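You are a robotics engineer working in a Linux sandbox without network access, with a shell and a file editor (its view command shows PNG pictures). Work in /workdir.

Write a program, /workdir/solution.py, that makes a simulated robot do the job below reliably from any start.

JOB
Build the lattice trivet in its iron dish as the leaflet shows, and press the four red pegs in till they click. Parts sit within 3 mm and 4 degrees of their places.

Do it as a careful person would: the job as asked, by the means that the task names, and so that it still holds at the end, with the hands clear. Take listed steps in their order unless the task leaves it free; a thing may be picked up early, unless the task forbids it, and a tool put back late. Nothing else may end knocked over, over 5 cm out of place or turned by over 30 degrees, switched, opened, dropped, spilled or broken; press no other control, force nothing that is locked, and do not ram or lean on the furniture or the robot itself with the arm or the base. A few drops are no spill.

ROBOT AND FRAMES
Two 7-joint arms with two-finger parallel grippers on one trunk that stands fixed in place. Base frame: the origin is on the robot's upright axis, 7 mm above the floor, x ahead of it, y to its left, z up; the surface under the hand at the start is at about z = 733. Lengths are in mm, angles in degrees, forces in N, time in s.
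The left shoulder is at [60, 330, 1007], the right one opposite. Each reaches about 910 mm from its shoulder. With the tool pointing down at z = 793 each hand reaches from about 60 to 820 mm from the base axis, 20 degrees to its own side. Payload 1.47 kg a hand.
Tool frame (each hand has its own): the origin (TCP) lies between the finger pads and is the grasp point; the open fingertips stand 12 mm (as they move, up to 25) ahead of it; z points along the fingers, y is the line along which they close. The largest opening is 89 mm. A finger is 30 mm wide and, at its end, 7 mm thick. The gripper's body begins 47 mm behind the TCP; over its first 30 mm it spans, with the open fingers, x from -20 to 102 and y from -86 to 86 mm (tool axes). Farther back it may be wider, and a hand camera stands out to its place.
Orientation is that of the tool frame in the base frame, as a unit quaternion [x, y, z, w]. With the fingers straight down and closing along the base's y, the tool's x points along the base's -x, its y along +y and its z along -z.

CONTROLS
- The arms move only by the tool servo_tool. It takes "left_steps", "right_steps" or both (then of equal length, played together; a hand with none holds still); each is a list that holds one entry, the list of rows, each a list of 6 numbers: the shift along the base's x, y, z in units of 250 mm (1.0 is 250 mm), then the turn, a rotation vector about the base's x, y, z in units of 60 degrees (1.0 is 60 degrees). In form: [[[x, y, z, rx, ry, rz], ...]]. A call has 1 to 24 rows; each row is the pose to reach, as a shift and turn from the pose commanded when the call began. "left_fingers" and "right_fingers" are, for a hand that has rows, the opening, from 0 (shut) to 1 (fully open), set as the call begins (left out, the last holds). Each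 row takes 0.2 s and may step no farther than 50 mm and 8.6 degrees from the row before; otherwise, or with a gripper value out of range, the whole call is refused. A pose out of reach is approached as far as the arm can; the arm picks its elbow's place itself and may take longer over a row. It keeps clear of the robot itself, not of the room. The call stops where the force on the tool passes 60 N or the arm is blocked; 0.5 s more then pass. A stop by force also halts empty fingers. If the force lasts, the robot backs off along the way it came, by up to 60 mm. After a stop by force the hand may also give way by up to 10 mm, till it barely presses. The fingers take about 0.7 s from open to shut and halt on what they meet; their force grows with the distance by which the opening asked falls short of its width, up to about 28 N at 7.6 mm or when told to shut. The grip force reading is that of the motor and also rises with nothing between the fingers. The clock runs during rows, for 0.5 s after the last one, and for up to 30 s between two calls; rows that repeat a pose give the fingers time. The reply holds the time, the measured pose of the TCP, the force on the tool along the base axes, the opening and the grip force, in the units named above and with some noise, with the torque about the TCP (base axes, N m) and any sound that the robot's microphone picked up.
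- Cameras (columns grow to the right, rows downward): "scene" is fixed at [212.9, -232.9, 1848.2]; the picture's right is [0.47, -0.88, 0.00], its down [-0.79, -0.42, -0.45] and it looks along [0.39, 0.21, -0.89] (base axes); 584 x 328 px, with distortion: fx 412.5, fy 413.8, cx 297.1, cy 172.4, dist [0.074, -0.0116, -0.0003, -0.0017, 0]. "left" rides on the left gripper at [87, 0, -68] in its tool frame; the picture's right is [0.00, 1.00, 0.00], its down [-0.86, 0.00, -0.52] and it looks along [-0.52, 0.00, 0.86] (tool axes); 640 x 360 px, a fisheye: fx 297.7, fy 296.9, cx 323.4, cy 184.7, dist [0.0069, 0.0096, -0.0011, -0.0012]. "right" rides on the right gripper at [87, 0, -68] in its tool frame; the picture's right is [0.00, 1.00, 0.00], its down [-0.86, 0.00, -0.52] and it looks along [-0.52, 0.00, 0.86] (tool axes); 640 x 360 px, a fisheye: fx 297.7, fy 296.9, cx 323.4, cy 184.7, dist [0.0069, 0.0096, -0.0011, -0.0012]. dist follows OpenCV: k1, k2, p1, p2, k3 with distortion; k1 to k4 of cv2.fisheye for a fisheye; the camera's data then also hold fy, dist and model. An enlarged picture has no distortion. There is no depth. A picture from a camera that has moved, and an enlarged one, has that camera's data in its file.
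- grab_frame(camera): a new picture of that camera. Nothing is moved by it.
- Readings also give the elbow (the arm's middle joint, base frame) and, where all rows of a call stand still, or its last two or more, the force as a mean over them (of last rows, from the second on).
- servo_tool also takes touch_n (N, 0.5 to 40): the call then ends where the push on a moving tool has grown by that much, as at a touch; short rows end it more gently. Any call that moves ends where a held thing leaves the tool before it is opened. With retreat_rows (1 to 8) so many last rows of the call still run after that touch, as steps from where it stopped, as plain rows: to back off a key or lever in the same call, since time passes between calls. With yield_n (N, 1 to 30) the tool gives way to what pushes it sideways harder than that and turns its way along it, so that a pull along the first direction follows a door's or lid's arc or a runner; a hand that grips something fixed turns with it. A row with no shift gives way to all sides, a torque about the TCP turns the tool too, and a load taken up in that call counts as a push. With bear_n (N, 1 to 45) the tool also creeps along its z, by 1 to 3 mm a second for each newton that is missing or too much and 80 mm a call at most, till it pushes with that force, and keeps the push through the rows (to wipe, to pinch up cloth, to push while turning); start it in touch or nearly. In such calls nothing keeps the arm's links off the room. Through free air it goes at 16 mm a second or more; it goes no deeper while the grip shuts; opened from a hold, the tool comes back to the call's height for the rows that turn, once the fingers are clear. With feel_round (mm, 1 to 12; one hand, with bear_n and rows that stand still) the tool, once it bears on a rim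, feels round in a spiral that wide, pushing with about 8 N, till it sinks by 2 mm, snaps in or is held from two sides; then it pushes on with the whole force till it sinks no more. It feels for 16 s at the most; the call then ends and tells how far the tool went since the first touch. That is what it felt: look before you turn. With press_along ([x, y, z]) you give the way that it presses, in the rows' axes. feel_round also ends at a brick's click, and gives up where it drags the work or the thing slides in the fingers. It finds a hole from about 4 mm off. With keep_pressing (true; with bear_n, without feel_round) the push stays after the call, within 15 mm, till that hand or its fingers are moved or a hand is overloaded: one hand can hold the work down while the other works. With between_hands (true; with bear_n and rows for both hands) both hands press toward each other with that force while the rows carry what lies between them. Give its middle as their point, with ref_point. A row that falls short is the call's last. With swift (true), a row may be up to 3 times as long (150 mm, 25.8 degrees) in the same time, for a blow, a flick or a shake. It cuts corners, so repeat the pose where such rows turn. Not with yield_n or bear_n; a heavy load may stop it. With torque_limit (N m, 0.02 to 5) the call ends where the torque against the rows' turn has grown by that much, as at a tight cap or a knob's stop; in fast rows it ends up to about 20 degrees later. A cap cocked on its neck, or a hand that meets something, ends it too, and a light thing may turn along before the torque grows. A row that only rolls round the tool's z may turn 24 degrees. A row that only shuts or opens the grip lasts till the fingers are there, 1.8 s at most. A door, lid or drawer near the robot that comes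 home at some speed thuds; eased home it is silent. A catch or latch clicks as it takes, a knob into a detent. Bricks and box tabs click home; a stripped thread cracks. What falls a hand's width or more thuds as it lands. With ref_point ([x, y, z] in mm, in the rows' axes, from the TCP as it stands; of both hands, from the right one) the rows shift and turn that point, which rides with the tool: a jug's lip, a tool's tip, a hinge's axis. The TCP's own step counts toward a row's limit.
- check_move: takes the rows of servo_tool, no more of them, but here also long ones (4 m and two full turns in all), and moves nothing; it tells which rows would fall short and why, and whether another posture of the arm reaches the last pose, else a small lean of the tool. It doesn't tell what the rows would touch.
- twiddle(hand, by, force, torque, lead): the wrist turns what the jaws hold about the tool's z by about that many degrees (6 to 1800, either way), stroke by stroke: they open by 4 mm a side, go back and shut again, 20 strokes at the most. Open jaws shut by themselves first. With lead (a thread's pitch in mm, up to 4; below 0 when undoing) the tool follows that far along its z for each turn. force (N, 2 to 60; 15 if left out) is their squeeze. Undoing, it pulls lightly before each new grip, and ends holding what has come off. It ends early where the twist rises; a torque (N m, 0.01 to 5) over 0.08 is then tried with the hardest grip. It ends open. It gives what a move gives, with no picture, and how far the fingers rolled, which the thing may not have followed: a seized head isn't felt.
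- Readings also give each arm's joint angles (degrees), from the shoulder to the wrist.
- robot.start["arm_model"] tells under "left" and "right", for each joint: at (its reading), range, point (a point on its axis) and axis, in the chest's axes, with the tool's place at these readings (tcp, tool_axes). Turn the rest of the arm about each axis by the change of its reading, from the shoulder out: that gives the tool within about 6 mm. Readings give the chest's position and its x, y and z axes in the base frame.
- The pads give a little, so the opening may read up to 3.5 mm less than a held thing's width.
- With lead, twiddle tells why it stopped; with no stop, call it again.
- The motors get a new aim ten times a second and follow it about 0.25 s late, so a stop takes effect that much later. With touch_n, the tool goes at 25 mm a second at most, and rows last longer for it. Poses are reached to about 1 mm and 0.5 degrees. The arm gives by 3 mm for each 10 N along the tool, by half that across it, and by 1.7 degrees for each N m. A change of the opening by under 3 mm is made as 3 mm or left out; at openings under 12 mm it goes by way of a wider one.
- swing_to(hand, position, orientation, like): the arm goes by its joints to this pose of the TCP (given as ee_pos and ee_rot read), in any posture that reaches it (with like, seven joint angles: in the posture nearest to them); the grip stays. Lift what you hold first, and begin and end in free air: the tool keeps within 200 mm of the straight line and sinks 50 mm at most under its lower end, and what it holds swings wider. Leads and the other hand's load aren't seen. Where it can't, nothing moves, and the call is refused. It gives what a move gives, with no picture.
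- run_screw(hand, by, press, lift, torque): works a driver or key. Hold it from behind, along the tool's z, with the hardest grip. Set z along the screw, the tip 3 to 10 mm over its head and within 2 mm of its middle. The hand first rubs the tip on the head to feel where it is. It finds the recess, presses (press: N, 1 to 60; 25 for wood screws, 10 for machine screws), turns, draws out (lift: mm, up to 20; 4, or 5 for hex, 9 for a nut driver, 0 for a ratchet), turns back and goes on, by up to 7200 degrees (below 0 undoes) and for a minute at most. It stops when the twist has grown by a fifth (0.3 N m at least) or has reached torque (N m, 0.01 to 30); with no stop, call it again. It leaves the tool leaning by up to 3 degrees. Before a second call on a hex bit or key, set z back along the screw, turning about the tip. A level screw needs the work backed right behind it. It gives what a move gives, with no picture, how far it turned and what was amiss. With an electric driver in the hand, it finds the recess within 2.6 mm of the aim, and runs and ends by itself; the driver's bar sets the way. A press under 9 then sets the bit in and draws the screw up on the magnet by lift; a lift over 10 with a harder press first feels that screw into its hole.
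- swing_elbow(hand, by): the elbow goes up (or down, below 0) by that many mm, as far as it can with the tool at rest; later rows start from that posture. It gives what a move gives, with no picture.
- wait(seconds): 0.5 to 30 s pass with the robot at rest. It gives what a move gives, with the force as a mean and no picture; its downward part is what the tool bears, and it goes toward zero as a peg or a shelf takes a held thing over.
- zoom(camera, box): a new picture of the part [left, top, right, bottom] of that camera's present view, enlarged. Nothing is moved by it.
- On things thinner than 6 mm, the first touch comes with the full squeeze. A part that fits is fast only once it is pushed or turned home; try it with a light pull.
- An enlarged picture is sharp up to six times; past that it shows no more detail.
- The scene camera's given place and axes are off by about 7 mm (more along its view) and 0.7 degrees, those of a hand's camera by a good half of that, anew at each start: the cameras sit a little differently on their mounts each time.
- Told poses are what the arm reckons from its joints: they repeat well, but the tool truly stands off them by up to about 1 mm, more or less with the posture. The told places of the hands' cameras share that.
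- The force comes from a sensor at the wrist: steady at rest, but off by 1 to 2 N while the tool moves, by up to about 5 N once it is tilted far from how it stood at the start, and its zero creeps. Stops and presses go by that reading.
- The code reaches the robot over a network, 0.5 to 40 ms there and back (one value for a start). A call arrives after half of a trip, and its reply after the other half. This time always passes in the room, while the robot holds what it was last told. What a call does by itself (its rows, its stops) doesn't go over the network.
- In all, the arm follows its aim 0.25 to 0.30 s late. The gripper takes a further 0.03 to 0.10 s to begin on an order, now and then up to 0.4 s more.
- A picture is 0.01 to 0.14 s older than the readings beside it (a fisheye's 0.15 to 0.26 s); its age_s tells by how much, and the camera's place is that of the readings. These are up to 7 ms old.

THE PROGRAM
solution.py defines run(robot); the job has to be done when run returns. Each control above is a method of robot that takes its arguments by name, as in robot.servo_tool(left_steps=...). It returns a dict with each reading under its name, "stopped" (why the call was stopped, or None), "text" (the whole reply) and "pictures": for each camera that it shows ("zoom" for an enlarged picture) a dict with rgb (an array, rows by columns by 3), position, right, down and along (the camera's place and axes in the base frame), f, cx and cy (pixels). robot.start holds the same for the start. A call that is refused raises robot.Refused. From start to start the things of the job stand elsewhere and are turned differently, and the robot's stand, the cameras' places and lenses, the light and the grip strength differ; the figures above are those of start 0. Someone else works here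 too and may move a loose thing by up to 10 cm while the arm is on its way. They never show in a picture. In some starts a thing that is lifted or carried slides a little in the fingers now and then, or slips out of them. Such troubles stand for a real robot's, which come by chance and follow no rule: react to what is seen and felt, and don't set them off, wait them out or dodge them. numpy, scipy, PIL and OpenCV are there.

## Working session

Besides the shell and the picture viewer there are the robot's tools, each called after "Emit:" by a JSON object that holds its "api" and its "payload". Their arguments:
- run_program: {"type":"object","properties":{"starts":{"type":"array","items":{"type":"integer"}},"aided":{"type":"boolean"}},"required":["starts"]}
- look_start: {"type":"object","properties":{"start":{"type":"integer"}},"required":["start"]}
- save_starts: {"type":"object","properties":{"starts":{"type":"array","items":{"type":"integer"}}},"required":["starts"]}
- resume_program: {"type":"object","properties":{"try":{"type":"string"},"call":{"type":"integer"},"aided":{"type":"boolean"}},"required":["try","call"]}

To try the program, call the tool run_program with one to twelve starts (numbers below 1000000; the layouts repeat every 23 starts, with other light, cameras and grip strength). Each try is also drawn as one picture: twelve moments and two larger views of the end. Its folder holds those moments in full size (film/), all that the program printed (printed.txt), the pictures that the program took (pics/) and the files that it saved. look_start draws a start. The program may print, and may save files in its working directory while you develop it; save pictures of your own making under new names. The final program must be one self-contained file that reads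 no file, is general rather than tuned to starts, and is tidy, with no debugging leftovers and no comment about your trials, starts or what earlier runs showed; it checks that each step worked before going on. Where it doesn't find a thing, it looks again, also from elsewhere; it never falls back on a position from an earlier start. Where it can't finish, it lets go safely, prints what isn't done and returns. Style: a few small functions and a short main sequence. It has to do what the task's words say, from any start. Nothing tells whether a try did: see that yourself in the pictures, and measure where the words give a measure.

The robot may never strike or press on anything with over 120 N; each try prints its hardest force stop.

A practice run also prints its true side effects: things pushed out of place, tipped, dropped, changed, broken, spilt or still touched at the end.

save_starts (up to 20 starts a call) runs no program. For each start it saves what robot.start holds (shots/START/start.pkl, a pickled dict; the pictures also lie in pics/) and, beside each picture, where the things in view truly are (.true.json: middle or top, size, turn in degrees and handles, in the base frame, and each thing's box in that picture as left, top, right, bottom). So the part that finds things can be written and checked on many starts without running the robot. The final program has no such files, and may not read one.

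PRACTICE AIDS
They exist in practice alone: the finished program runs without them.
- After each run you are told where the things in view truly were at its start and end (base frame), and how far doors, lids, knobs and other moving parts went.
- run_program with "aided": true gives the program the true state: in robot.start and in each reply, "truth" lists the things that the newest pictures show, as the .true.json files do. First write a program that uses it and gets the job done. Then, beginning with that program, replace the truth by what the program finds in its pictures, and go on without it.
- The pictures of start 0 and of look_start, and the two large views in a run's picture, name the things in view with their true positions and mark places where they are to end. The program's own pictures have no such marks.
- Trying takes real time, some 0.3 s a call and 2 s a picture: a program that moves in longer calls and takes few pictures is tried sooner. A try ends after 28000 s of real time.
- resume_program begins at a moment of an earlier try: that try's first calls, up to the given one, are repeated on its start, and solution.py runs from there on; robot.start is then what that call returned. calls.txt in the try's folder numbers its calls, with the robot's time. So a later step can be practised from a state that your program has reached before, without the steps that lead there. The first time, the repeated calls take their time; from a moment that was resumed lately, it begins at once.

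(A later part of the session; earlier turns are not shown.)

```bash
cd /workdir; cat src/10_geometry.py src/20_arm.py src/30_camera.py src/32_shapes.py src/34_fit.py
```

```text
"""Builds the lattice trivet: three maple slats, four walnut slats, four pegs.

Lengths are in mm, angles in degrees, and a pose is a 4 x 4 matrix.
"""
import itertools
import re
from contextlib import suppress
from dataclasses import dataclass

import cv2
import numpy as np
from scipy import fft, ndimage
from scipy.optimize import least_squares
from scipy.spatial import cKDTree
from scipy.spatial.transform import Rotation


class Trouble(Exception):
    """A step that did not work out."""


# ---------------------------------------------------------------- geometry

def rot(axis, degrees):
    """Pose, or array of poses, turned about one coordinate axis."""
    angle = np.radians(degrees)
    i, j = {'x': (1, 2), 'y': (2, 0), 'z': (0, 1)}[axis]
    pose = np.tile(np.eye(4), np.shape(angle) + (1, 1))
    pose[..., i, i] = pose[..., j, j] = np.cos(angle)
    pose[..., j, i], pose[..., i, j] = np.sin(angle), -np.sin(angle)
    return pose


def shift(x=0.0, y=0.0, z=0.0):
    pose = np.eye(4)
    pose[:3, 3] = x, y, z
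    return pose


def from_twist(twist):
    """Pose from a shift and a rotation vector."""
    pose = shift(*twist[:3])
    pose[:3, :3] = cv2.Rodrigues(np.radians(twist[3:6]))[0]
    return pose


def twist_to(goal, start):
    """Shift and rotation vector, in base axes, that lead from start to goal."""
    turn = Rotation.from_matrix(goal[:3, :3] @ start[:3, :3].T)
    return np.r_[goal[:3, 3] - start[:3, 3], turn.as_rotvec(degrees=True)]


def inv(pose):
    return np.linalg.inv(pose)


def apply(pose, points):
    return np.asarray(points) @ pose[:3, :3].T + pose[:3, 3]


def norm(vectors):
    return np.linalg.norm(vectors, axis=-1)


def heading(vector):
    return np.degrees(np.arctan2(vector[..., 1], vector[..., 0]))


def box(x, y, z):
    """Box as its low and high corner; a single number is a half width."""
    return np.array([sorted(s) if np.ndim(s) else (-s, s) for s in (x, y, z)], float).T


def corners(bounds):
    return np.array(list(itertools.product(*bounds.T)))


def box_distance(bounds, points):
    """Distance of points from a box, negative inside it."""
    out = np.maximum(bounds[0] - points, points - bounds[1])
    return norm(np.maximum(out, 0)) + np.minimum(out.max(-1), 0)


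def grid(x_range, y_range, step, z=0.0):
    """Points of a level grid; rows run along x and columns along y."""
    x, y = np.meshgrid(np.arange(*x_range, step), np.arange(*y_range, step), indexing='ij')
    return np.stack([x, y, np.full(x.shape, z)], -1).astype(np.float32)


# ---------------------------------------------------------------- the robot's shape

FULL_OPENING = 89.0
FINGERS_DOWN = rot('x', 180)
UPPER_ARM = np.array([52.5, 0, 293.0])
FOREARM = np.array([-77.5, 0, 342.5])
WRIST = np.array([-76.0, 0, 246.8])
JOINT_RANGE = np.array([[-105, -65, -85, 30, -140, -30, -160], [105, 108, 85, 165, 140, 108, 160]])
# Balls (x, y, z, radius) that wrap the links after joints 3, 4, 5 and 6 of the right arm, and the hand.
LINK_BALLS = [np.array(balls, float) for balls in (
    [[0, 0, 170, 55], [52, 0, 293, 60], [52, -65, 293, 66]],
    [[-65, -55, 75, 62], [-77, 0, 165, 52]],
    [[0, -45, -90, 48], [0, -50, 0, 52], [0, 0, 0, 52]],
    [[-76, 0, 10, 50], [-76, 0, 75, 55]],
    [[0, 0, 5, 24], [0, 25, -60, 40], [0, -25, -60, 40], [0, 0, -110, 62], [96, 0, -87, 25], [58, 0, -112, 15]])]


def fingertip(opening):
    """How far the fingertips stand ahead of the TCP."""
    return np.sqrt(54.7 ** 2 - (opening / 2 - 8.7) ** 2) - 29.7


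def hand_boxes(opening, closed_to=None):
    """Boxes in the tool frame that wrap the hand while it closes from one opening to another."""
    closed_to = opening if closed_to is None else closed_to
    inner, outer, tip = closed_to / 2, opening / 2, fingertip(closed_to)
    boxes = [box((38, 117), 16, (-125, -69)), box((-60, 38), 56, (-200, -88)), box(24, 56, (-90, -47))]
    for side in (-1, 1):
        boxes += [box(16, (side * inner, side * (outer + 7)), (tip - 45, tip)),
                  box(9, (side * inner, side * (outer + 14)), (tip - 45, tip - 11)),
                  box(16, (side * inner, side * (outer + 22)), (-50, tip - 43)),
                  box(8, (side * inner, side * (0.72 * outer + 54)), (-75, tip - 57))]
    return boxes


def tool_down(position, camera_heading, lean=0.0):
    """Tool pose with the fingers down, leaning toward the side that the camera is on."""
    return shift(*position) @ rot('z', camera_heading) @ rot('y', -lean) @ FINGERS_DOWN


class Kinematics:
    """Joint geometry of one arm; the left arm mirrors the right."""

    def __init__(self, shoulder, mirrored):
        self.shoulder = shoulder
        self.signs = np.array([-1, 1, -1, 1, -1, 1, -1] if mirrored else [1] * 7)
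        self.link_balls = [balls * [1, self.signs[0], 1, 1] for balls in LINK_BALLS]

    def frames(self, joints):
        q = (np.atleast_2d(joints) * self.signs).T
        third = shift(*self.shoulder) @ rot('z', q[0]) @ rot('y', q[1]) @ rot('z', q[2])
        fourth = third @ shift(*UPPER_ARM) @ rot('y', q[3])
        fifth = fourth @ shift(*FOREARM) @ rot('z', q[4])
        sixth = fifth @ rot('y', q[5])
        return third, fourth, fifth, sixth, sixth @ shift(*WRIST) @ rot('z', q[6] + 180)

    def balls(self, joints, hand=True, held=None):
        """Centres (posture, ball, xyz) and radii of the balls that wrap the arm and what it holds."""
        load = [np.c_[apply(held.pose, held.shape.balls[:, :3]), held.shape.balls[:, 3]]] if held else []
        groups = self.link_balls[:4] + ([np.vstack([self.link_balls[4], *load])] if hand else [])
        centres = [balls[:, :3] @ frame[:, :3, :3].transpose(0, 2, 1) + frame[:, None, :3, 3]
                   for balls, frame in zip(groups, self.frames(joints))]
        return np.concatenate(centres, 1), np.vstack(groups)[:, 3]

    def postures(self, pose):
        """Joint angles that put the tool at a pose, for all settings of the last joint."""
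        q7 = np.repeat(np.arange(-160, 161, 1.5), 2)
        branch = np.resize([1, -1], len(q7))
        sixth = (pose @ rot('z', 180 - q7))[:, :3, :3]
        wrist = pose[:3, 3] - self.shoulder - sixth @ WRIST
        upper, fore = norm(UPPER_ARM), norm(FOREARM)
        bend = (norm(wrist) ** 2 - upper ** 2 - fore ** 2) / (2 * upper * fore)
        q4 = np.degrees(np.arccos(UPPER_ARM @ FOREARM / upper / fore) + np.arccos(bend.clip(-1, 1)))
        in_fourth = rot('y', -q4)[:, :3, :3] @ UPPER_ARM + FOREARM
        in_sixth = np.einsum('nji,nj->ni', sixth, wrist)
        rise = in_fourth[:, 2] / norm(in_sixth[:, ::2])
        q6 = branch * np.degrees(np.arccos(rise.clip(-1, 1))) - heading(in_sixth[:, [2, 0]])
        q5 = heading(in_fourth) - heading(np.einsum('nij,nj->ni', rot('y', q6)[:, :3, :3], in_sixth))
        third = sixth @ (rot('y', -q6) @ rot('z', -q5) @ rot('y', -q4))[:, :3, :3]
        q2 = np.degrees(np.arccos(third[:, 2, 2].clip(-1, 1)))
        q = np.c_[heading(third[:, :, 2]), q2, heading(third[:, 2] * [-1, 1, 1]), q4, q5, q6, q7]
        q = q[(abs(bend) < 1) & (abs(rise) < 1)]
        q = np.r_[q, q * [1, -1, 1, 1, 1, 1, 1] + [180, 0, 180, 0, 0, 0, 0]]
        q = (q * self.signs + 180) % 360 - 180
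        return q[((q >= JOINT_RANGE[0]) & (q <= JOINT_RANGE[1])).all(1)]


# ---------------------------------------------------------------- pictures

class View:
    """An enlarged (pinhole) picture of a hand camera."""

    def __init__(self, picture, hand, mount, mount_error, opening):
        self.hand, self.rgb, self.opening = hand, picture['rgb'], opening
        self.focal, self.centre = picture['f'], np.array([picture['cx'], picture['cy']])
        self.told = camera_pose(picture)
        self.tool = self.told @ inv(mount)
        self.pose = self.told @ mount_error
        self.tone = np.log(self.rgb.astype(np.float32) + 12)
        self.mask_hand(7 if np.allclose(mount_error, np.eye(4)) else 1)

    def project(self, points):
        local = apply(inv(self.pose), points)
        return (local[..., :2] / np.maximum(local[..., 2:], 1) * self.focal + self.centre).astype(np.float32)

    def at_height(self, pixels, z):
        """Points at height z that these pixels show."""
        rays = np.c_[(pixels - self.centre) / self.focal, np.ones(len(pixels))] @ self.pose[:3, :3].T
        return self.pose[:3, 3] + rays * (z - self.pose[2, 3]) / rays[:, 2:]

    def mask_hand(self, margin):
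        """Marks the pixels that the hand itself does not cover."""
        self.clear = np.ones(self.rgb.shape[:2], np.uint8)
        for bounds in hand_boxes(self.opening)[2:]:
            outline = self.project(apply(self.tool, corners(bounds + [[-margin], [margin]])))
            cv2.fillConvexPoly(self.clear, cv2.convexHull(outline.clip(-2e4, 2e4).astype(np.int32)), 0)

    def sample(self, points, image=None):
        """Values of an image of this view at a 2-D array of points, and which of them are in sight."""
        return self.read(self.project(points), image)

    def read(self, pixels, image=None):
        image = self.tone if image is None else image
        return (cv2.remap(image, pixels, None, cv2.INTER_LINEAR, borderMode=cv2.BORDER_REPLICATE),
                cv2.remap(self.clear, pixels, None, cv2.INTER_NEAREST) > 0)


def camera_pose(picture):
    pose = shift(*picture['position'])
    axes = np.array([picture['right'], picture['down'], picture['along']]).T
    pose[:3, :3] = Rotation.from_matrix(axes).as_matrix()
    return pose


def blur(image, sigma):
    return cv2.GaussianBlur(image, (0, 0), sigma)


def texture(tone):
    """Fine detail of a picture, with its contrast evened out."""
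    grey = tone.mean(2)
    detail = blur(grey, 0.9) - blur(grey, 3.5)
    return detail / np.sqrt(blur(detail ** 2, 4) + 0.006 ** 2)


# ---------------------------------------------------------------- the parts of the kit

SLAT_WIDTH, SLAT_HEIGHT, HOLE_RADIUS = 16.0, 20.0, 3.4
MAPLE_ROWS = (-52.0, 0.0, 52.0)
WALNUT_ROWS = (-72.0, -24.0, 24.0, 72.0)
DISH_FLOOR, DISH_RIM = 7.0, 13.0
LATTICE_TOP = DISH_FLOOR + SLAT_HEIGHT
HEAD_RADIUS, HEAD_HEIGHT, STEM_RADIUS, STEM_LENGTH = 9.0, 11.0, 3.0, 18.5


def chain(points, longest=22.0):
    """Short edges (edge, end, xyz) along a polyline."""
    runs = [np.linspace(a, b, int(norm(np.subtract(b, a)) // longest) + 2) for a, b in zip(points[:-1], points[1:])]
    return np.concatenate([np.stack([run[:-1], run[1:]], 1) for run in runs])


def circle(radius, z, count, x=0.0):
    """Edges tangent to a level circle."""
    half = 0.5 * np.pi * radius / count
    return np.array([apply(shift(x, 0, z) @ turn, [(radius, -half, 0), (radius, half, 0)])
                     for turn in rot('z', np.arange(count) * 360 / count)])


def prism(profile, half_width):
    """Edges of a closed (x, z) outline drawn out along y."""
    faces = [chain([(x, y, z) for x, z in profile + profile[:1]]) for y in (-half_width, half_width)]
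    return np.concatenate(faces + [chain([(x, -half_width, z), (x, half_width, z)]) for x, z in profile])


def fill(bounds, step=4.0):
    """Points that fill a box."""
    axes = [np.linspace(low, high, int((high - low) / step) + 2) for low, high in bounds.T]
    return np.stack(np.meshgrid(*axes), -1).reshape(-1, 3)


class Shape:
    """A rigid thing: the edges that show in pictures, the boxes that make up its body, and the ways it can lie."""
    view_angle = 35

    def __init__(self, name, lines, boxes, rests=(np.eye(4),)):
        self.name, self.lines, self.boxes, self.rests = name, lines, boxes, rests
        self.points = np.vstack([fill(bounds) for bounds in boxes])

    def edges(self, eye):
        return self.lines

    def distance(self, points):
        return np.min([box_distance(bounds, points) for bounds in self.boxes], 0)


class Slat(Shape):
    """Origin in the middle, x along it and z up as built: maple has its notches up, walnut down."""

    def __init__(self, name, length, holes=False):
        self.length, self.maple = length, 'maple' in name
        notches, up = (WALNUT_ROWS, 10) if self.maple else (MAPLE_ROWS, -10)
        end = length / 2
        cuts = [(x + dx, z) for x in notches for dx, z in ((-9.3, up), (-8.4, 0), (8.4, 0), (9.3, up))]
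        lines = [prism([(end, up), (end, -up), (-end, -up), (-end, up)] + cuts, SLAT_WIDTH / 2)]
        self.holes = (notches[0], notches[-1]) if holes else ()
        lines += [circle(HOLE_RADIUS, z, 4, x) for x in self.holes for z in (0, -up)]
        teeth = np.reshape([-end] + [x for x, z in cuts if z] + [end], (-1, 2))
        boxes = [box(end, SLAT_WIDTH / 2, (0, -up))] + [box(x, SLAT_WIDTH / 2, SLAT_HEIGHT / 2) for x in teeth]
        rests = [shift(z=(SLAT_WIDTH if roll % 180 else SLAT_HEIGHT) / 2) @ rot('x', roll)
                 for roll in (0, 90, 180, 270)]
        super().__init__(name, np.concatenate(lines), boxes, rests)
        self.balls = np.array([(x, 0, 0, 16) for x in np.linspace(8 - end, end - 8, 7)])
        self.top = SLAT_HEIGHT / 2

    def distance(self, points):
        in_holes = [HOLE_RADIUS - norm(points[..., :2] - [x, 0]) for x in self.holes]
        return np.max([super().distance(points), *in_holes], 0)


class Peg(Shape):
    """Origin under the head, z from the tip toward the head."""
    view_angle = 16

    def __init__(self):
        bevel = HEAD_HEIGHT - 1
        lines = [circle(HEAD_RADIUS, z, 14) for z in (0, bevel)] + [circle(1.8, -STEM_LENGTH, 5)]
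        super().__init__('red peg', np.concatenate(lines), [box(8, 8, (0, HEAD_HEIGHT)), box(3, 3, (-STEM_LENGTH, 0))])
        self.rounds = ((HEAD_RADIUS, 0, bevel), (STEM_RADIUS, 2 - STEM_LENGTH, 0))
        self.balls = np.array([(0, 0, 0, 16.0)])
        self.top = HEAD_HEIGHT
        lying = shift(-HEAD_HEIGHT / 2, 0, HEAD_RADIUS) @ rot('y', 90)
        self.rests = [shift(z=HEAD_HEIGHT) @ rot('x', 180), lying, lying @ rot('z', 180), shift(z=STEM_LENGTH)]

    def edges(self, eye):
        sides = [chain(apply(rot('z', heading(eye) + side), [(radius, 0, low), (radius, 0, high)]), 6)
                 for radius, low, high in self.rounds for side in (-90, 90)]
        return np.concatenate([self.lines] + sides)

    def distance(self, points):
        out, z = norm(points[..., :2]), points[..., 2]
        return np.min([np.max([out - radius, low - z, z - high], 0) for radius, low, high in self.rounds], 0)


class Dish(Shape):
    """Origin under the middle, x through the handles."""

    def __init__(self):
        lines = [circle(120.1, DISH_RIM, 40), circle(113.2, DISH_RIM, 40), circle(112.9, DISH_FLOOR, 40)]
        for x, y, side in itertools.product((-48, 48), MAPLE_ROWS, (-1, 1)):
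            lug = [(-6, 10), (6, 10), (6, 13), (-6, 13), (-6, 10)]
            lines.append(chain([(x + dx, y + side * dy, 12) for dx, dy in lug]))
        handle = [((122, 32.7), (139, 29.3)), ((122, 24.8), (136, 22)),
                  ((141.5, 0), (141.5, 13)), ((150, 0), (150, 13))]
        for edge, mirror in itertools.product(handle, itertools.product((-1, 1), (-1, 1), (1,))):
            lines.append(chain([(x, y, 12) for x, y in edge], 7) * mirror)
        super().__init__('dish', np.concatenate(lines), [box(80, 80, (0, DISH_FLOOR))])
        rim = [circle(radius, DISH_RIM, 180)[:, 0] for radius in (113, 120)]
        handles = [fill(box((side * 120, side * 152), 33, (16, 17))) for side in (-1, 1)]
        floor = [circle(radius, DISH_FLOOR, radius)[:, 0] for radius in range(4, 113, 6)]
        self.points = np.vstack([self.lines.reshape(-1, 3)] + rim + handles + floor)


LONG_MAPLE, SHORT_MAPLE = Slat('long maple slat', 221), Slat('short maple slat', 187, holes=True)
LONG_WALNUT, SHORT_WALNUT = Slat('long walnut slat', 212), Slat('short walnut slat', 154, holes=True)
PEG, DISH = Peg(), Dish()
BLOCK = Shape('peg block', prism([(100, 11), (100, -11), (-100, -11), (-100, 11)], 18), [box(100, 18, 11)],
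              [shift(z=11), shift(z=18) @ rot('x', 90)])

# The leaflet's steps in their order: each part and its place in the dish.
LEAFLET = (
    [(shape, shift(0, y, DISH_FLOOR + 10)) for shape, y in ((LONG_MAPLE, 0), (SHORT_MAPLE, 52), (SHORT_MAPLE, -52))]
    + [(shape, shift(x, 0, DISH_FLOOR + 10) @ rot('z', 90))
       for shape, x in ((LONG_WALNUT, -24), (LONG_WALNUT, 24), (SHORT_WALNUT, -72), (SHORT_WALNUT, 72))]
    + [(PEG, shift(x, y, LATTICE_TOP)) for y in (52, -52) for x in (-72, 72)])


@dataclass(eq=False)
class Thing:
    """A shape at a pose; match (0 to 1) is how well pictures bear its edges out, and merit also counts the edges."""
    shape: Shape
    pose: np.ndarray
    match: float = 0.0
    merit: float = 0.0

    @property
    def position(self):
        return self.pose[:3, 3]

    def points(self):
        return apply(self.pose, self.shape.points)

    def distance(self, points):
        return self.shape.distance(apply(inv(self.pose), points))

    def cuts_into(self, others):
        return any((other.distance(self.points()) < -2).mean() > 0.03 for other in others)

    def gap(self, other):
        return cKDTree(self.points()).query(other.points(), distance_upper_bound=10)[0].min()


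# ---------------------------------------------------------------- fitting shapes to pictures

def visible_edges(things, view, blockers):
    """The edges of the things, in the base frame, that nothing hides from the camera."""
    eye = view.pose[:3, 3]
    edges = np.concatenate([apply(t.pose, t.shape.edges(apply(inv(t.pose), eye))) for t in things])
    ends = view.project(edges)
    edges = edges[view.sample(edges)[1].all(1) & (norm(ends[:, 1] - ends[:, 0]) > 1.5)]
    middles = edges.mean(1)[:, None]
    rays = middles + (eye - middles) / norm(eye - middles)[..., None] * np.linspace(1, 10, 22)[:, None] ** 2
    hidden = [(thing.distance(rays) < -0.1).any(1) for thing in (*things, *blockers)]
    return edges[~np.any(hidden, 0)]


def edge_readings(edges, view, pivot, reach):
    """For each edge: how it shifts sideways as the thing moves, and the offsets (mm) and strengths of
    the steps in colour near it."""
    ends, middles = view.project(edges), edges.mean(1)
    across = (ends[:, 1] - ends[:, 0])[:, ::-1] * [1, -1]
    across /= norm(across)[:, None]
    pixel_size = norm(middles - view.pose[:3, 3]) / view.focal
    span = int(reach / np.median(pixel_size)) + 4
    along = np.linspace(ends[:, 0], ends[:, 1], 12, axis=1)[:, 1:-1]
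    pixels = (along[:, :, None] + np.arange(-span, span + 1)[:, None] * across[:, None, None]).astype(np.float32)
    tone, seen = view.read(pixels.reshape(-1, 2 * span + 1, 2))
    profile = tone.reshape(len(edges), 10, -1, 3).mean(1)
    steps = norm(ndimage.gaussian_filter1d(profile, 0.9, axis=1, order=1)) * 3
    low, mid, high = steps[:, :-2], steps[:, 1:-1], steps[:, 2:]
    peaks = mid * ((mid > low) & (mid >= high) & seen.reshape(len(edges), 10, -1).all(1)[:, 1:-1])
    places = np.arange(1 - span, span) + (0.5 * (high - low) / np.maximum(2 * mid - low - high, 1e-6)).clip(-1, 1)
    strongest = np.argsort(-peaks, 1)[:, :7]
    peaks, places = (np.take_along_axis(values, strongest, 1) for values in (peaks, places))
    nudged = [view.project(pivot + apply(from_twist(unit * 0.2), middles - pivot)) for unit in np.eye(6)]
    slopes = ((nudged - view.project(middles)) * across).sum(2).T * pixel_size[:, None] / 0.2
    return slopes, places * pixel_size[:, None], peaks ** 2 / (peaks ** 2 + 0.12 ** 2), np.hypot(0.3, 0.7 * pixel_size)


def agreement(readings, twists, slack):
    """For each trial twist and edge, how well the nearest step agrees and where that step lies."""
    slopes, places, strengths, blurs = readings
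    misses = (places - (twists @ slopes.T)[..., None]) / np.hypot(blurs, slack)[:, None]
    scores = strengths * np.exp(-0.5 * misses ** 2)
    return scores.max(2), places[np.arange(len(places)), scores.argmax(2)]


def best_twist(readings, doubt, spent, spread):
    """The small motion that lays the most edges on steps, having regard to the motion already spent."""
    slopes = readings[0]
    trials = np.random.default_rng(0).normal(size=(1200, 6)) * np.linspace(0, spread, 1200)[:, None] ** 0.5 * doubt
    trials = trials[np.argsort(-agreement(readings, trials, 1.2)[0].sum(1))[:24]]
    for slack in (1.2, 0.9, 0.6, 0.4, 0.2, 0, 0, 0):
        weights, places = agreement(readings, trials, slack)
        weighted = slopes.T * (weights / readings[3] ** 2)[:, None]
        pull = weighted @ places[..., None] - (spent / doubt ** 2)[:, None]
        trials = np.linalg.solve(weighted @ slopes + np.diag(doubt ** -2), pull)[..., 0]
    scores = agreement(readings, trials, 0)[0]
    best = np.argmax(scores.sum(1) - 0.25 * norm((trials + spent) / doubt) ** 2)
    return trials[best], scores[best]


def fit(things, views, doubt, axes=np.eye(4), blockers=()):
    """Moves things as one body until their edges lie on those in the views; returns the first of them.

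    doubt holds the likely error along and about each of the given axes.
    """
    doubt, spent = np.array(doubt, float), np.zeros(6)
    to_base = np.kron(np.eye(2), axes[:3, :3])
    lever = np.radians(norm(things[0].shape.points).max())
    for spread, reach in ((1.5, 2.5 * doubt[:3].max() + 1.5 * lever * doubt[3:].max()), (0.05, 3)):
        pivot = things[0].position
        in_sight = [(visible_edges(things, view, blockers), view) for view in views]
        in_sight = [(edges, view) for edges, view in in_sight if len(edges) > 4]
        if not in_sight:
            return Thing(things[0].shape, things[0].pose)
        slopes, *rest = map(np.concatenate, zip(*(edge_readings(*sight, pivot, reach) for sight in in_sight)))
        twist, scores = best_twist((slopes @ to_base, *rest), doubt, spent, spread)
        spent += twist
        motion = shift(*pivot) @ from_twist(to_base @ twist) @ shift(*-pivot)
        things = [Thing(t.shape, motion @ t.pose) for t in things]
    along = np.vstack([edges.mean(1) for edges, _ in in_sight]) @ things[0].pose[:3, 0]
    weakest = min(stretch.mean() for stretch in np.array_split(scores[along.argsort()], int(np.ptp(along) / 35) + 1))
    match = (scores.mean() + weakest) / 2
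    return Thing(things[0].shape, things[0].pose, match, match ** 2 * (scores - 0.35).sum() / len(in_sight))
```

```bash
cd /workdir; cat src/40_motion.py src/50_survey.py src/52_find.py
```

```text
# ---------------------------------------------------------------- moving

BENDING = 0.24  # mm by which the hand gives way sideways for each newton


class Arm(Kinematics):
    """One arm with its gripper and camera."""

    def __init__(self, robot, name, bench):
        start = robot.start
        super().__init__(np.add(start['chest position'], start['arm_model'][name]['point'][0]), name == 'left')
        self.robot, self.name, self.bench = robot, name, bench
        self.other = None
        self.held, self.grip = None, None
        self.note(start)
        self.aim, self.force_at_rest = self.pose, self.force
        self.lens = start['pictures'][name]
        self.mount = inv(self.pose) @ camera_pose(self.lens)
        self.mount_error = np.eye(4)

    def note(self, reply):
        self.reply = reply
        self.pose = shift(*reply[self.name + '_ee_pos'])
        self.pose[:3, :3] = Rotation.from_quat(reply[self.name + '_ee_rot']).as_matrix()
        self.joints = np.array(reply[self.name + '_joint angles'])
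        self.force = np.array(reply[self.name + '_ft_force'])
        self.opening = reply[self.name + '_grip_width']
        self.bench.click_heard |= bool(re.search('heard.*(snap|click)', reply['text']))
        if self.held and self.opening < self.grip.width / 2:
            lost, self.held, self.aim = self.held, None, self.pose
            raise Trouble(f'the {lost.shape.name} slipped out of the {self.name} hand')

    def rest(self):
        self.note(self.robot.wait(seconds=0.5))
        self.force_at_rest = self.force

    def push(self):
        """How the force on the tool has changed since it last rested."""
        return self.force - self.force_at_rest

    def move(self, goal, step=25.0, opening=None, still=0, **options):
        """Moves in a straight line; tells whether something stopped the hand on its way."""
        start, twist = self.aim, twist_to(goal, self.aim)
        count = int(max(norm(twist[:3]) / step, norm(twist[3:]) / 6)) + 1
        shares = np.minimum(np.arange(1, count + still + 1) / count, 1)[:24]
        options[self.name + '_steps'] = [np.outer(shares, twist / [250, 250, 250, 60, 60, 60]).tolist()]
        if opening is not None:
            options[self.name + '_fingers'] = float(min(opening / FULL_OPENING, 1))
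        self.note(self.robot.servo_tool(**options))
        stopped, share = self.reply['stopped'], shares[-1]
        if stopped:
            share = (self.pose[:3, 3] - start[:3, 3]) @ twist[:3] / max(twist[:3] @ twist[:3], 1e-6)
        self.aim = from_twist(np.r_[start[:3, 3], 0, 0, 0] + share * twist) @ shift(*-start[:3, 3]) @ start
        if 'measured one' in (stopped or '') or norm(self.aim[:3, 3] - self.pose[:3, 3]) > 20:
            self.aim = self.pose
        if not stopped and share < 1:
            return self.move(goal, step, still=still, **options)
        return bool(stopped)

    def rise(self, height):
        self.move(shift(z=height) @ self.aim, step=10)
        self.aim = self.pose

    def bear(self, force, stay_at=None):
        """Bears down with its aim set off against the arm's bending; gives way sideways unless told where to stay."""
        outward, push = self.pose[:2, 3] - self.shoulder[:2], self.push()
        bending = BENDING * (force - push[2]) * outward / norm(outward)
        aside = BENDING * push[:2] if stay_at is None else (stay_at - self.pose)[:2, 3]
        self.press(shift(*aside - bending) @ self.aim, force)

    def press(self, goal, force, **options):
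        self.move(goal, step=2, still=8, bear_n=force, press_along=[0, 0, -1], **options)
        self.aim = shift(z=self.pose[2, 3] - self.aim[2, 3]) @ self.aim

    def set_fingers(self, opening):
        self.move(self.aim, opening=opening, still=2)

    def load(self):
        """The held part in the base frame."""
        return Thing(self.held.shape, self.pose @ self.held.pose)

    def room(self, joints, other_joints=None, loaded=True):
        """For each posture, how far the arm stays from the surroundings and from the other arm."""
        centres, radii = self.balls(joints, held=loaded and self.held)
        others, other_radii = self.other.balls(self.other.joints if other_joints is None else other_joints)
        to_other = (norm(centres[:, :, None] - others[0]) - other_radii).min(2)
        return (np.minimum(self.bench.distance(centres), to_other) - radii).min(1)

    def best_posture(self, pose):
        """The easiest clear posture for a tool pose and its cost; the cost is infinite if there is none."""
        q = self.postures(pose)
        if not len(q):
            return None, np.inf
        centres, radii = self.balls(q, hand=False)
        room = (self.bench.distance(centres) - radii).min(1)
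        slack = abs(q[:, None] - JOINT_RANGE).min((1, 2))
        cost = ((q[:, 2] / 50) ** 2 + (q[:, 4] / 110) ** 2 + (q[:, 6] / 130) ** 4 + (np.maximum(8 - slack, 0) / 5) ** 2
                + (np.maximum(45 - q[:, 3], 0) / 12) ** 2 + (np.maximum(70 - room, 0) / 25) ** 2)
        cost[room < 15] = np.inf
        return q[cost.argmin()], cost.min()

    def way_is_clear(self, stops):
        """Whether swinging through these postures comes no nearer to anything than its ends do."""
        path = np.vstack([np.linspace(a, b, 25) for a, b in zip([self.joints] + stops, stops)])
        room = self.room(path)
        return room.min() > min(20, room[0] - 2, max(room[-1] - 2, -5))

    def swing(self, pose, joints, splits=2):
        """Goes to a pose by the joints; a swing that the robot finds too wide is made in halves."""
        try:
            self.note(self.robot.swing_to(hand=self.name, position=pose[:3, 3].tolist(), like=joints.tolist(),
                                          orientation=Rotation.from_matrix(pose[:3, :3]).as_quat().tolist()))
        except self.robot.Refused as refusal:
            if not splits:
                raise Trouble(f'the {self.name} arm cannot swing: {refusal}') from refusal
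            halfway = (self.joints + joints) / 2
            self.swing(self.frames(halfway)[-1][0], halfway, splits - 1)
            self.swing(pose, joints, splits - 1)
        self.aim = self.pose if self.reply['stopped'] else pose
        if self.reply['stopped']:
            raise Trouble(f'the {self.name} arm was stopped: {self.reply["stopped"]}')

    def stops_between(self, goal, joints, bow):
        """Postures on a line to the goal that bows out by a vector."""
        count = max(int(abs(joints - self.joints).max() / 45) + 1, 2 + (norm(bow) > 45))
        for share in np.arange(1, count) / count:
            between = self.joints + share * (joints - self.joints)
            pose = self.frames(between)[-1][0]
            pose[:3, 3] = (1 - share) * self.aim[:3, 3] + share * goal[:3, 3] + bow * np.sin(np.pi * share)
            yield min(self.postures(pose), key=lambda q: norm(q - between), default=between)

    def routes(self, goal, joints):
        """Lists of postures by which to reach the goal, the lowest and most direct first."""
        yield []
        bows = np.array(list(itertools.product((0, -90, -200), (0, 90, -90), (15, 60, 150))))
        for bow in bows[norm(bows * [1, 1, 2]).argsort()]:
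            yield list(self.stops_between(goal, joints, bow))

    def travel(self, goal):
        """Goes to a pose in free air by a way that is clear of everything known."""
        joints, cost = self.best_posture(goal)
        for route in self.routes(goal, joints) if cost < np.inf else ():
            if self.way_is_clear(route + [joints]):
                for stop in route:
                    self.swing(self.frames(stop)[-1][0], stop)
                return self.swing(goal, joints)
        raise Trouble(f'the {self.name} arm has no clear way to {goal[:3, 3].round()}')

    def home(self):
        y = max(self.shoulder[1] * 1.5, self.bench.right_end(380) + 170)
        return tool_down((380, y, self.bench.z + 230), 0)

    def parked_posture(self):
        return np.array([heading(self.home()[:3, 3] - self.shoulder), -25, 0, 140, 0, 65, 0]) * self.signs

    def park(self):
        if norm(twist_to(self.home(), self.aim)) > 25:
            self.travel(self.home())

    def look(self, target, half_angle=90):
        """Enlarges a square of the camera's view about a point, as wide as the view allows."""
        self.rest()
        ray = apply(inv(self.pose @ self.mount @ self.mount_error), target)
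        off_axis = ray[:2] * np.arctan2(norm(ray[:2]), ray[2]) / max(norm(ray[:2]), 1e-6)
        size = np.array(self.lens['rgb'].shape[1::-1])
        half = min(int(self.lens['f'] * np.radians(half_angle)), size[1] // 2)
        centre = np.clip(self.lens['f'] * off_axis + [self.lens['cx'], self.lens['cy']], half, size - half)
        reply = self.robot.zoom(camera=self.name, box=np.r_[centre - half, centre + half].astype(int).tolist())
        return View(reply['pictures']['zoom'], self.name, self.mount, self.mount_error, self.opening)


# ---------------------------------------------------------------- surveying the bench

NEAR_X, FAR_X, BENCH_SPAN = 190, 1060, 1180
LEAFLET_LEAN = 18
CLUTTER_HEIGHT = 65
CELL = 2.0
ROUGH_BENCH_HEIGHT = 738.0
SURVEY_HEIGHT = 410.0
HOVER = 50.0


def find_right_end(view, z):
    """The bench's right end, behind which a wall stands, as a frame whose y points into the free side."""
    best = (0, shift(y=-800))
    for yaw in np.arange(-20, 20.1, 0.5):
        frame = shift(600, view.pose[1, 3], z) @ rot('z', yaw)
        tone, seen = view.sample(apply(frame, grid((-220, 260), (-560, -60), 3)))
        steps = np.where((seen[:, 4:] & seen[:, :-4])[..., None], tone[:, 4:] - tone[:, :-4], 0)
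        strength = np.percentile(steps[..., 0] - steps[..., 2], 45, axis=0)
        if strength.max() > max(best[0], 0.06):
            best = (strength.max(), frame @ shift(y=-554 + 3 * strength.argmax()))
    return best[1]


def look_down(arm, x, y, turn):
    """A picture from above a spot, with the hand turned about as asked; None if it cannot get there."""
    spot = np.array([x, y, arm.bench.z])
    outward = heading(spot - arm.shoulder)
    for nearer, less, lean in itertools.product((0, 50, 100, 150), (0, -20, 20, -40, 40), (25, 15, 35)):
        eye = spot + [0, 0, SURVEY_HEIGHT] - nearer * rot('z', outward)[:3, 0]
        pose = tool_down(eye, outward + turn + less, lean + nearer / 10) @ shift(*-arm.mount[:3, 3])
        joints, cost = arm.best_posture(pose)
        if cost < 4 and arm.room(joints)[0] > 25:
            with suppress(Trouble):
                arm.travel(pose)
                return arm.look(spot)
    return None


def sweep(arm, offset):
    """Overlapping pictures of this arm's side of the bench, with the hand turned in various ways."""
    arm.other.park()
    arm.set_fingers(0)
    outer, inner = (arm.bench.right_end(600) + 150, -70) if arm.name == 'right' else (390, 60)
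    middle = (outer + inner) / 2
    spots = ((430, outer, 0), (380, (outer + middle) / 2, 60), (430, middle, -80),
             (430, inner, 70), (600, inner, 0), (760, inner, -20), (760, middle, 0),
             (600, middle, 45), (600, outer, -45), (760, outer, 0))
    return [view for x, y, turn in spots if (view := look_down(arm, x + offset, y, turn))]


def peak(scores):
    """Row and column of the highest score, to a fraction of a cell; None if it lies on the border."""
    row, column = np.unravel_index(scores.argmax(), scores.shape)
    if not (0 < row < scores.shape[0] - 1 and 0 < column < scores.shape[1] - 1):
        return None
    low, mid, high = np.array([scores[row - 1:row + 2, column], scores[row, column - 1:column + 2]]).T
    return [row, column] + 0.5 * (high - low) / np.maximum(2 * mid - low - high, 1e-9)


def match_grain(views, z, reach):
    """Pairs of pixels in two views that show the same patch of the bench's grain."""
    points = grid((NEAR_X, FAR_X), (-800, 700), 1, z)
    half, span = 20, 20 + reach
    samples = (view.sample(points) for view in views)
    flats = [(texture(tone), ndimage.minimum_filter(seen, 2 * half)) for tone, seen in samples]
    cells = list(itertools.product(*(range(span, size - span, 36) for size in points.shape[:2])))
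    matches = []
    for i, j in itertools.combinations(range(len(views)), 2):
        pairs = []
        for r, c in (cell for cell in cells if flats[i][1][cell] and flats[j][1][cell]):
            scores = cv2.matchTemplate(flats[j][0][r - span:r + span, c - span:c + span],
                                       flats[i][0][r - half:r + half, c - half:c + half], cv2.TM_CCOEFF_NORMED)
            at = peak(scores)
            if at is not None and scores.max() > 0.55:
                pairs.append((points[r, c], points[r, c] + np.r_[at - reach, 0]))
        if len(pairs) > 4:
            here, there = np.transpose(pairs, (1, 0, 2))
            matches.append((i, j, views[i].project(here), views[j].project(there)))
    return matches


def calibrate(views, z, z_doubt):
    """Corrects the views' poses so that they agree; returns the bench height and each camera's mounting error."""
    doubt = np.r_[z_doubt, ([4] * 3 + [0.4] * 3) * 2, ([0.4] * 3 + [0.04] * 3) * len(views)]

    def adopt(guess):
        twists = (guess * doubt)[1:].reshape(-1, 6)
        errors = {'left': from_twist(twists[0]), 'right': from_twist(twists[1])}
        for view, twist in zip(views, twists[2:]):
            view.pose = view.told @ errors[view.hand] @ from_twist(twist)
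        return z + guess[0] * z_doubt, errors

    def gaps(guess):
        height, _ = adopt(guess)
        apart = [views[i].at_height(a, height) - views[j].at_height(b, height) for i, j, a, b in matches]
        return np.vstack(apart)[:, :2]

    state = np.zeros(len(doubt))
    for reach, scales in ((28, (20, 8, 4, 2, 1)), (4, (1, 0.6, 0.5))):
        matches = match_grain(views, adopt(state)[0], reach)
        if not matches:
            raise Trouble('the bench top cannot be made out')
        for scale in scales:
            weights = 1 / scale / (1 + (norm(gaps(state))[:, None] / scale) ** 2)
            state = least_squares(lambda s: np.r_[(weights * gaps(s)).ravel(), s], state, method='lm', max_nfev=2).x
    return adopt(state)


# ---------------------------------------------------------------- finding things

ON_BENCH = (2.5, 2.5, 0.3, 0.1, 0.1, 1.2)
RAISED = (3, 3, 4, 4, 3, 1.5)
PEG_ON_BENCH = (2.5, 2.5, 0.3, 0.1, 0.1, 10)
PEG_RAISED = (2.5, 2.5, 3, 10, 10, 10)
LEAST_MATCH, SURE_MATCH = 0.42, 0.62
PEG_RED = np.float32([1, -1.25, 0.25])


def nearest_views(views, points):
    """The four views that show most of these points from most nearly above."""
    showing = [view for view in views if view.sample(points[None])[1].mean() > 0.6]
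    return sorted(showing, key=lambda view: norm(view.pose[:2, 3] - points.mean(0)[:2]))[:4]


def from_above(views, points):
    """The median tone that the views show at a grid of points; 0 where none shows them."""
    stack = np.array([np.where(seen[..., None], tone, np.nan) for tone, seen in (v.sample(points) for v in views)])
    middle = np.isfinite(stack).sum(0) // 2
    return np.nan_to_num(np.take_along_axis(np.sort(stack, 0), middle[None], 0)[0])


def hues(tone):
    """How red and how pale a tone is."""
    return np.stack([tone[..., 0] - tone[..., 1], tone[..., 2] - tone[..., 0]], -1)


def summits(scores, spacing, count):
    """Cells of the highest local maxima."""
    cells = np.argwhere((scores == ndimage.maximum_filter(scores, spacing)) & (scores > 0))
    return sorted(map(tuple, cells), key=lambda cell: -scores[cell])[:count]


class Chart:
    """The bench as a set of views shows it from above, on a grid that is square to its right end."""

    def __init__(self, views, wall, z):
        self.views, self.yaw = views, heading(wall[:3, 0])
        self.frame = shift(*wall[:2, 3], z) @ rot('z', self.yaw)
        self.frame = self.frame @ shift(inv(self.frame)[0, 3] + NEAR_X, -20)
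        self.floor = apply(self.frame, grid((0, FAR_X - NEAR_X), (0, BENCH_SPAN), CELL))
        self.wood = np.median(self.tone(0), (0, 1))
        self.leaflet_feet = self.find_leaflet_feet()
        self.open = ~ndimage.maximum_filter(np.cumsum(self.leaflet_feet, 0) > 0, 5)
        self.open[:, :12] = self.open[:self.find_front_edge() + 5] = False

    def tone(self, height):
        return blur(from_above(self.views, self.floor + [0, 0, height]), 1)

    def find_front_edge(self):
        """The row at which the wood begins."""
        tone = self.tone(0)[:90]
        return np.flatnonzero(np.median(norm(tone[6:] - tone[:-6]), 1) > 0.2).max(initial=0)

    def find_leaflet_feet(self):
        """The straight lines at which the wood gives way to a broad sheet of paper."""
        tone = self.tone(0) - self.wood
        pale = hues(tone)[..., 1]
        paper = (pale > 0.2) & (tone[..., 2] > 0.15)
        sheet = np.roll(paper | (tone[..., 1] < -0.4), -32, 0)
        steps = (np.roll(pale, -3, 0) - np.roll(pale, 2, 0) > 0.16) & np.roll(paper, -3, 0) & (self.floor[..., 0] > 700)
        lines, _ = ndimage.label(ndimage.binary_opening(steps, np.ones((1, 20))))
        return np.isin(lines, [line for line, (_, across) in enumerate(ndimage.find_objects(lines), 1)
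                               if across.stop - across.start > 45 and sheet[lines == line].mean() > 0.6])

    def clutter(self, dish):
        """Cells under broad things, other than the dish, that are darker than the wood and of another hue."""
        tone = self.tone(CLUTTER_HEIGHT / 2) - self.wood
        odd = ndimage.binary_fill_holes((norm(hues(tone)) > 0.25) & (tone[..., 1] < -0.25))
        odd &= ndimage.minimum_filter(self.open, (1, 61)) & (norm(self.floor - dish.position) > 160)
        return ndimage.binary_opening(odd, np.ones((16, 16)))

    def obstacles(self, clutter):
        """Points that fill the leaflets and the clutter."""
        coarse = (np.indices(clutter.shape) % 3 == 0).all(0)
        slope = (self.frame @ rot('y', LEAFLET_LEAN))[:3, 2]
        return np.vstack([self.floor[self.leaflet_feet & coarse] + slope * up for up in range(0, 300, 8)]
                         + [self.floor[clutter & coarse] + [0, 0, up] for up in range(CLUTTER_HEIGHT, 0, -15)])

    def edge_field(self, height):
        """Edges that the views agree on at a height: complex numbers at twice the angle of the edge's normal."""
        total, count = 0, 0.5
        for view in self.views:
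            tone, seen = view.sample(self.floor + [0, 0, height], blur(view.tone, 0.8))
            dx, dy = np.gradient(tone, axis=(0, 1))
            away = norm(self.floor[..., :2] - view.pose[:2, 3])
            weight = ndimage.minimum_filter(seen, 3) * np.exp(-(away / 350) ** 2)
            total += weight * ((dx + 1j * dy) ** 2).sum(2) / ((dx ** 2 + dy ** 2).sum(2) + 0.07 ** 2)
            count += weight
        return (total / count).astype(np.complex64)

    def search(self, shape, rest, allowed, count):
        """The likeliest frames on the bench for a shape that lies in a given way, judged by the outline of its top."""
        edges, yaws = apply(rest, shape.lines), np.arange(0, 180, 2.0)
        top = edges[..., 2].max()
        size = [fft.next_fast_len(n + 80) for n in allowed.shape]
        spectrum, scores = fft.fft2(self.edge_field(top) * allowed, size), []
        for turn in rot('z', yaws):
            a, b = apply(turn, edges[(edges[..., 2] > top - 6).all(1)]).transpose(1, 0, 2)
            template = np.zeros(size, np.complex64)
            cells = np.round(np.linspace(a, b, 14)[..., :2] / CELL).astype(int)
            normals = -np.exp(2j * np.radians(heading(b - a)))
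            np.add.at(template, (cells[..., 0], cells[..., 1]), np.tile(normals, (14, 1)))
            scores.append(fft.ifft2(spectrum * fft.fft2(template).conj()).real[:allowed.shape[0], :allowed.shape[1]])
        best, best_yaw = np.max(scores, 0) * allowed, self.yaw + yaws[np.argmax(scores, 0)]
        return [shift(*self.floor[cell]) @ rot('z', best_yaw[cell]) for cell in summits(best, 9, count)]

    def fit(self, thing, doubt=ON_BENCH, blockers=()):
        axes = rot('z', heading(thing.pose[:3, 0]))
        return fit([thing], nearest_views(self.views, thing.points()), doubt, axes, blockers)

    def red_spots(self, height, allowed):
        """Spots on the bench over which, at a height, lies something red of the size of a peg's head."""
        red = from_above(self.views, self.floor + [0, 0, height]) @ PEG_RED
        ring = abs(norm(grid((-10, 11), (-10, 11), 1)) - 9) < 1
        redness = blur(red, 2) - ndimage.percentile_filter(red, 70, footprint=ring)
        return [self.floor[cell] for cell in summits((redness - 0.15) * allowed, 9, 8)]

    def flat_fits(self, shape, allowed):
        """Candidates for a thing that lies on the allowed cells of the bare bench."""
        if shape is PEG:
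            spots = self.red_spots(HEAD_RADIUS, allowed)
            return [peg_at(spot, nearest_views(self.views, spot[None])) for spot in spots]
        fits = [self.fit(Thing(shape, frame @ rest))
                for rest in shape.rests for frame in self.search(shape, rest, allowed, 12)]
        return [thing for thing in fits if allowed[self.cover([thing])].mean() > 0.7]

    def raised_fits(self, shape, known):
        """Candidates for a part that has fallen on the known things."""
        near = self.open & ndimage.maximum_filter(self.cover(known), 9 if shape is PEG else 111)
        if shape is PEG:
            turns = [rot('z', yaw) @ rot('y', tilt) for tilt in range(0, 181, 30)
                     for yaw in range(0, 360, 30 if tilt % 180 else 360)]
            poses = [shift(*spot + [0, 0, height]) @ turn @ shift(z=-HEAD_HEIGHT / 2)
                     for height in (16, 26, 36) for spot in self.red_spots(height, near) for turn in turns]
        else:
            props = np.vstack([thing.points() for thing in known])
            poses = [propped(frame, shape.length, props) @ rest for rest in shape.rests for lift in (4, 14, 25)
                     for frame in self.search(shape, shift(z=lift) @ rest, near, 20)]
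        guesses = [guess for guess in (Thing(shape, pose) for pose in poses) if not guess.cuts_into(known)]
        fits = [self.fit(guess, PEG_RAISED if shape is PEG else RAISED, known) for guess in guesses]
        return [thing for thing in fits if min(other.gap(thing) for other in known) < 5]

    def cover(self, things):
        """The cells that things cover."""
        cells = (apply(inv(self.frame), np.vstack([thing.points() for thing in things]))[:, :2] / CELL).round()
        covered = np.zeros_like(self.open)
        covered[tuple(cells.astype(int).clip(0, np.array(covered.shape) - 1).T)] = True
        return covered

    def loose_things(self, wanted, allowed, fixed, lifted):
        """Finds the wanted shapes on the allowed cells; the one that was lifted last may also lie on other things."""
        candidates = []
        for kinds in ((BLOCK,), (LONG_MAPLE, SHORT_MAPLE), (LONG_WALNUT, SHORT_WALNUT), (PEG,)):
            candidates += [thing for shape in kinds if shape in wanted for thing in self.flat_fits(shape, allowed)]
            found = best_of(candidates, wanted, fixed)
            sure = [thing for thing in found if thing.match > SURE_MATCH or thing.shape is BLOCK]
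            for thing in sure:
                if thing.pose[2, 2] > -0.5:
                    allowed &= ~ndimage.maximum_filter(self.cover([thing]), 3)
        if sum(thing.shape is lifted for thing in sure) < wanted.count(lifted):
            candidates += self.raised_fits(lifted, fixed + sure)
        return best_of(candidates, wanted, fixed)


def best_of(candidates, wanted, fixed):
    """The best candidates, one for each wanted shape, that cut neither into each other nor into the fixed things."""
    wanted, found = list(wanted), []
    for thing in sorted(candidates, key=lambda thing: -thing.merit):
        if thing.match > LEAST_MATCH and thing.shape in wanted and not thing.cuts_into(fixed + found):
            wanted.remove(thing.shape)
            found.append(thing)
    return found


def propped(frame, length, props):
    """A frame on the bench, lifted and pitched the way a slat along its x axis comes to rest on these points."""
    local = apply(inv(frame), props)
    under = np.r_[local[(abs(local[:, :2]) < (length / 2, SLAT_WIDTH / 2)).all(1)], corners(box(length / 2, 0, 0))]
    pitches = np.arange(-25, 26)
    heights = (under[:, 2] + np.outer(np.tan(np.radians(pitches)), under[:, 0])).max(1)
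    return frame @ shift(z=heights.min()) @ rot('y', pitches[heights.argmin()])


def peg_at(spot, views):
    """The peg whose head rests on a spot, standing on that head or lying on its side."""
    poses = [PEG.rests[0], *(rot('z', np.arange(0, 360, 30)) @ PEG.rests[1])]
    fits = [fit([Thing(PEG, shift(*spot) @ pose)], views, PEG_ON_BENCH) for pose in poses]
    return max(fits, key=lambda peg: peg.merit)
```

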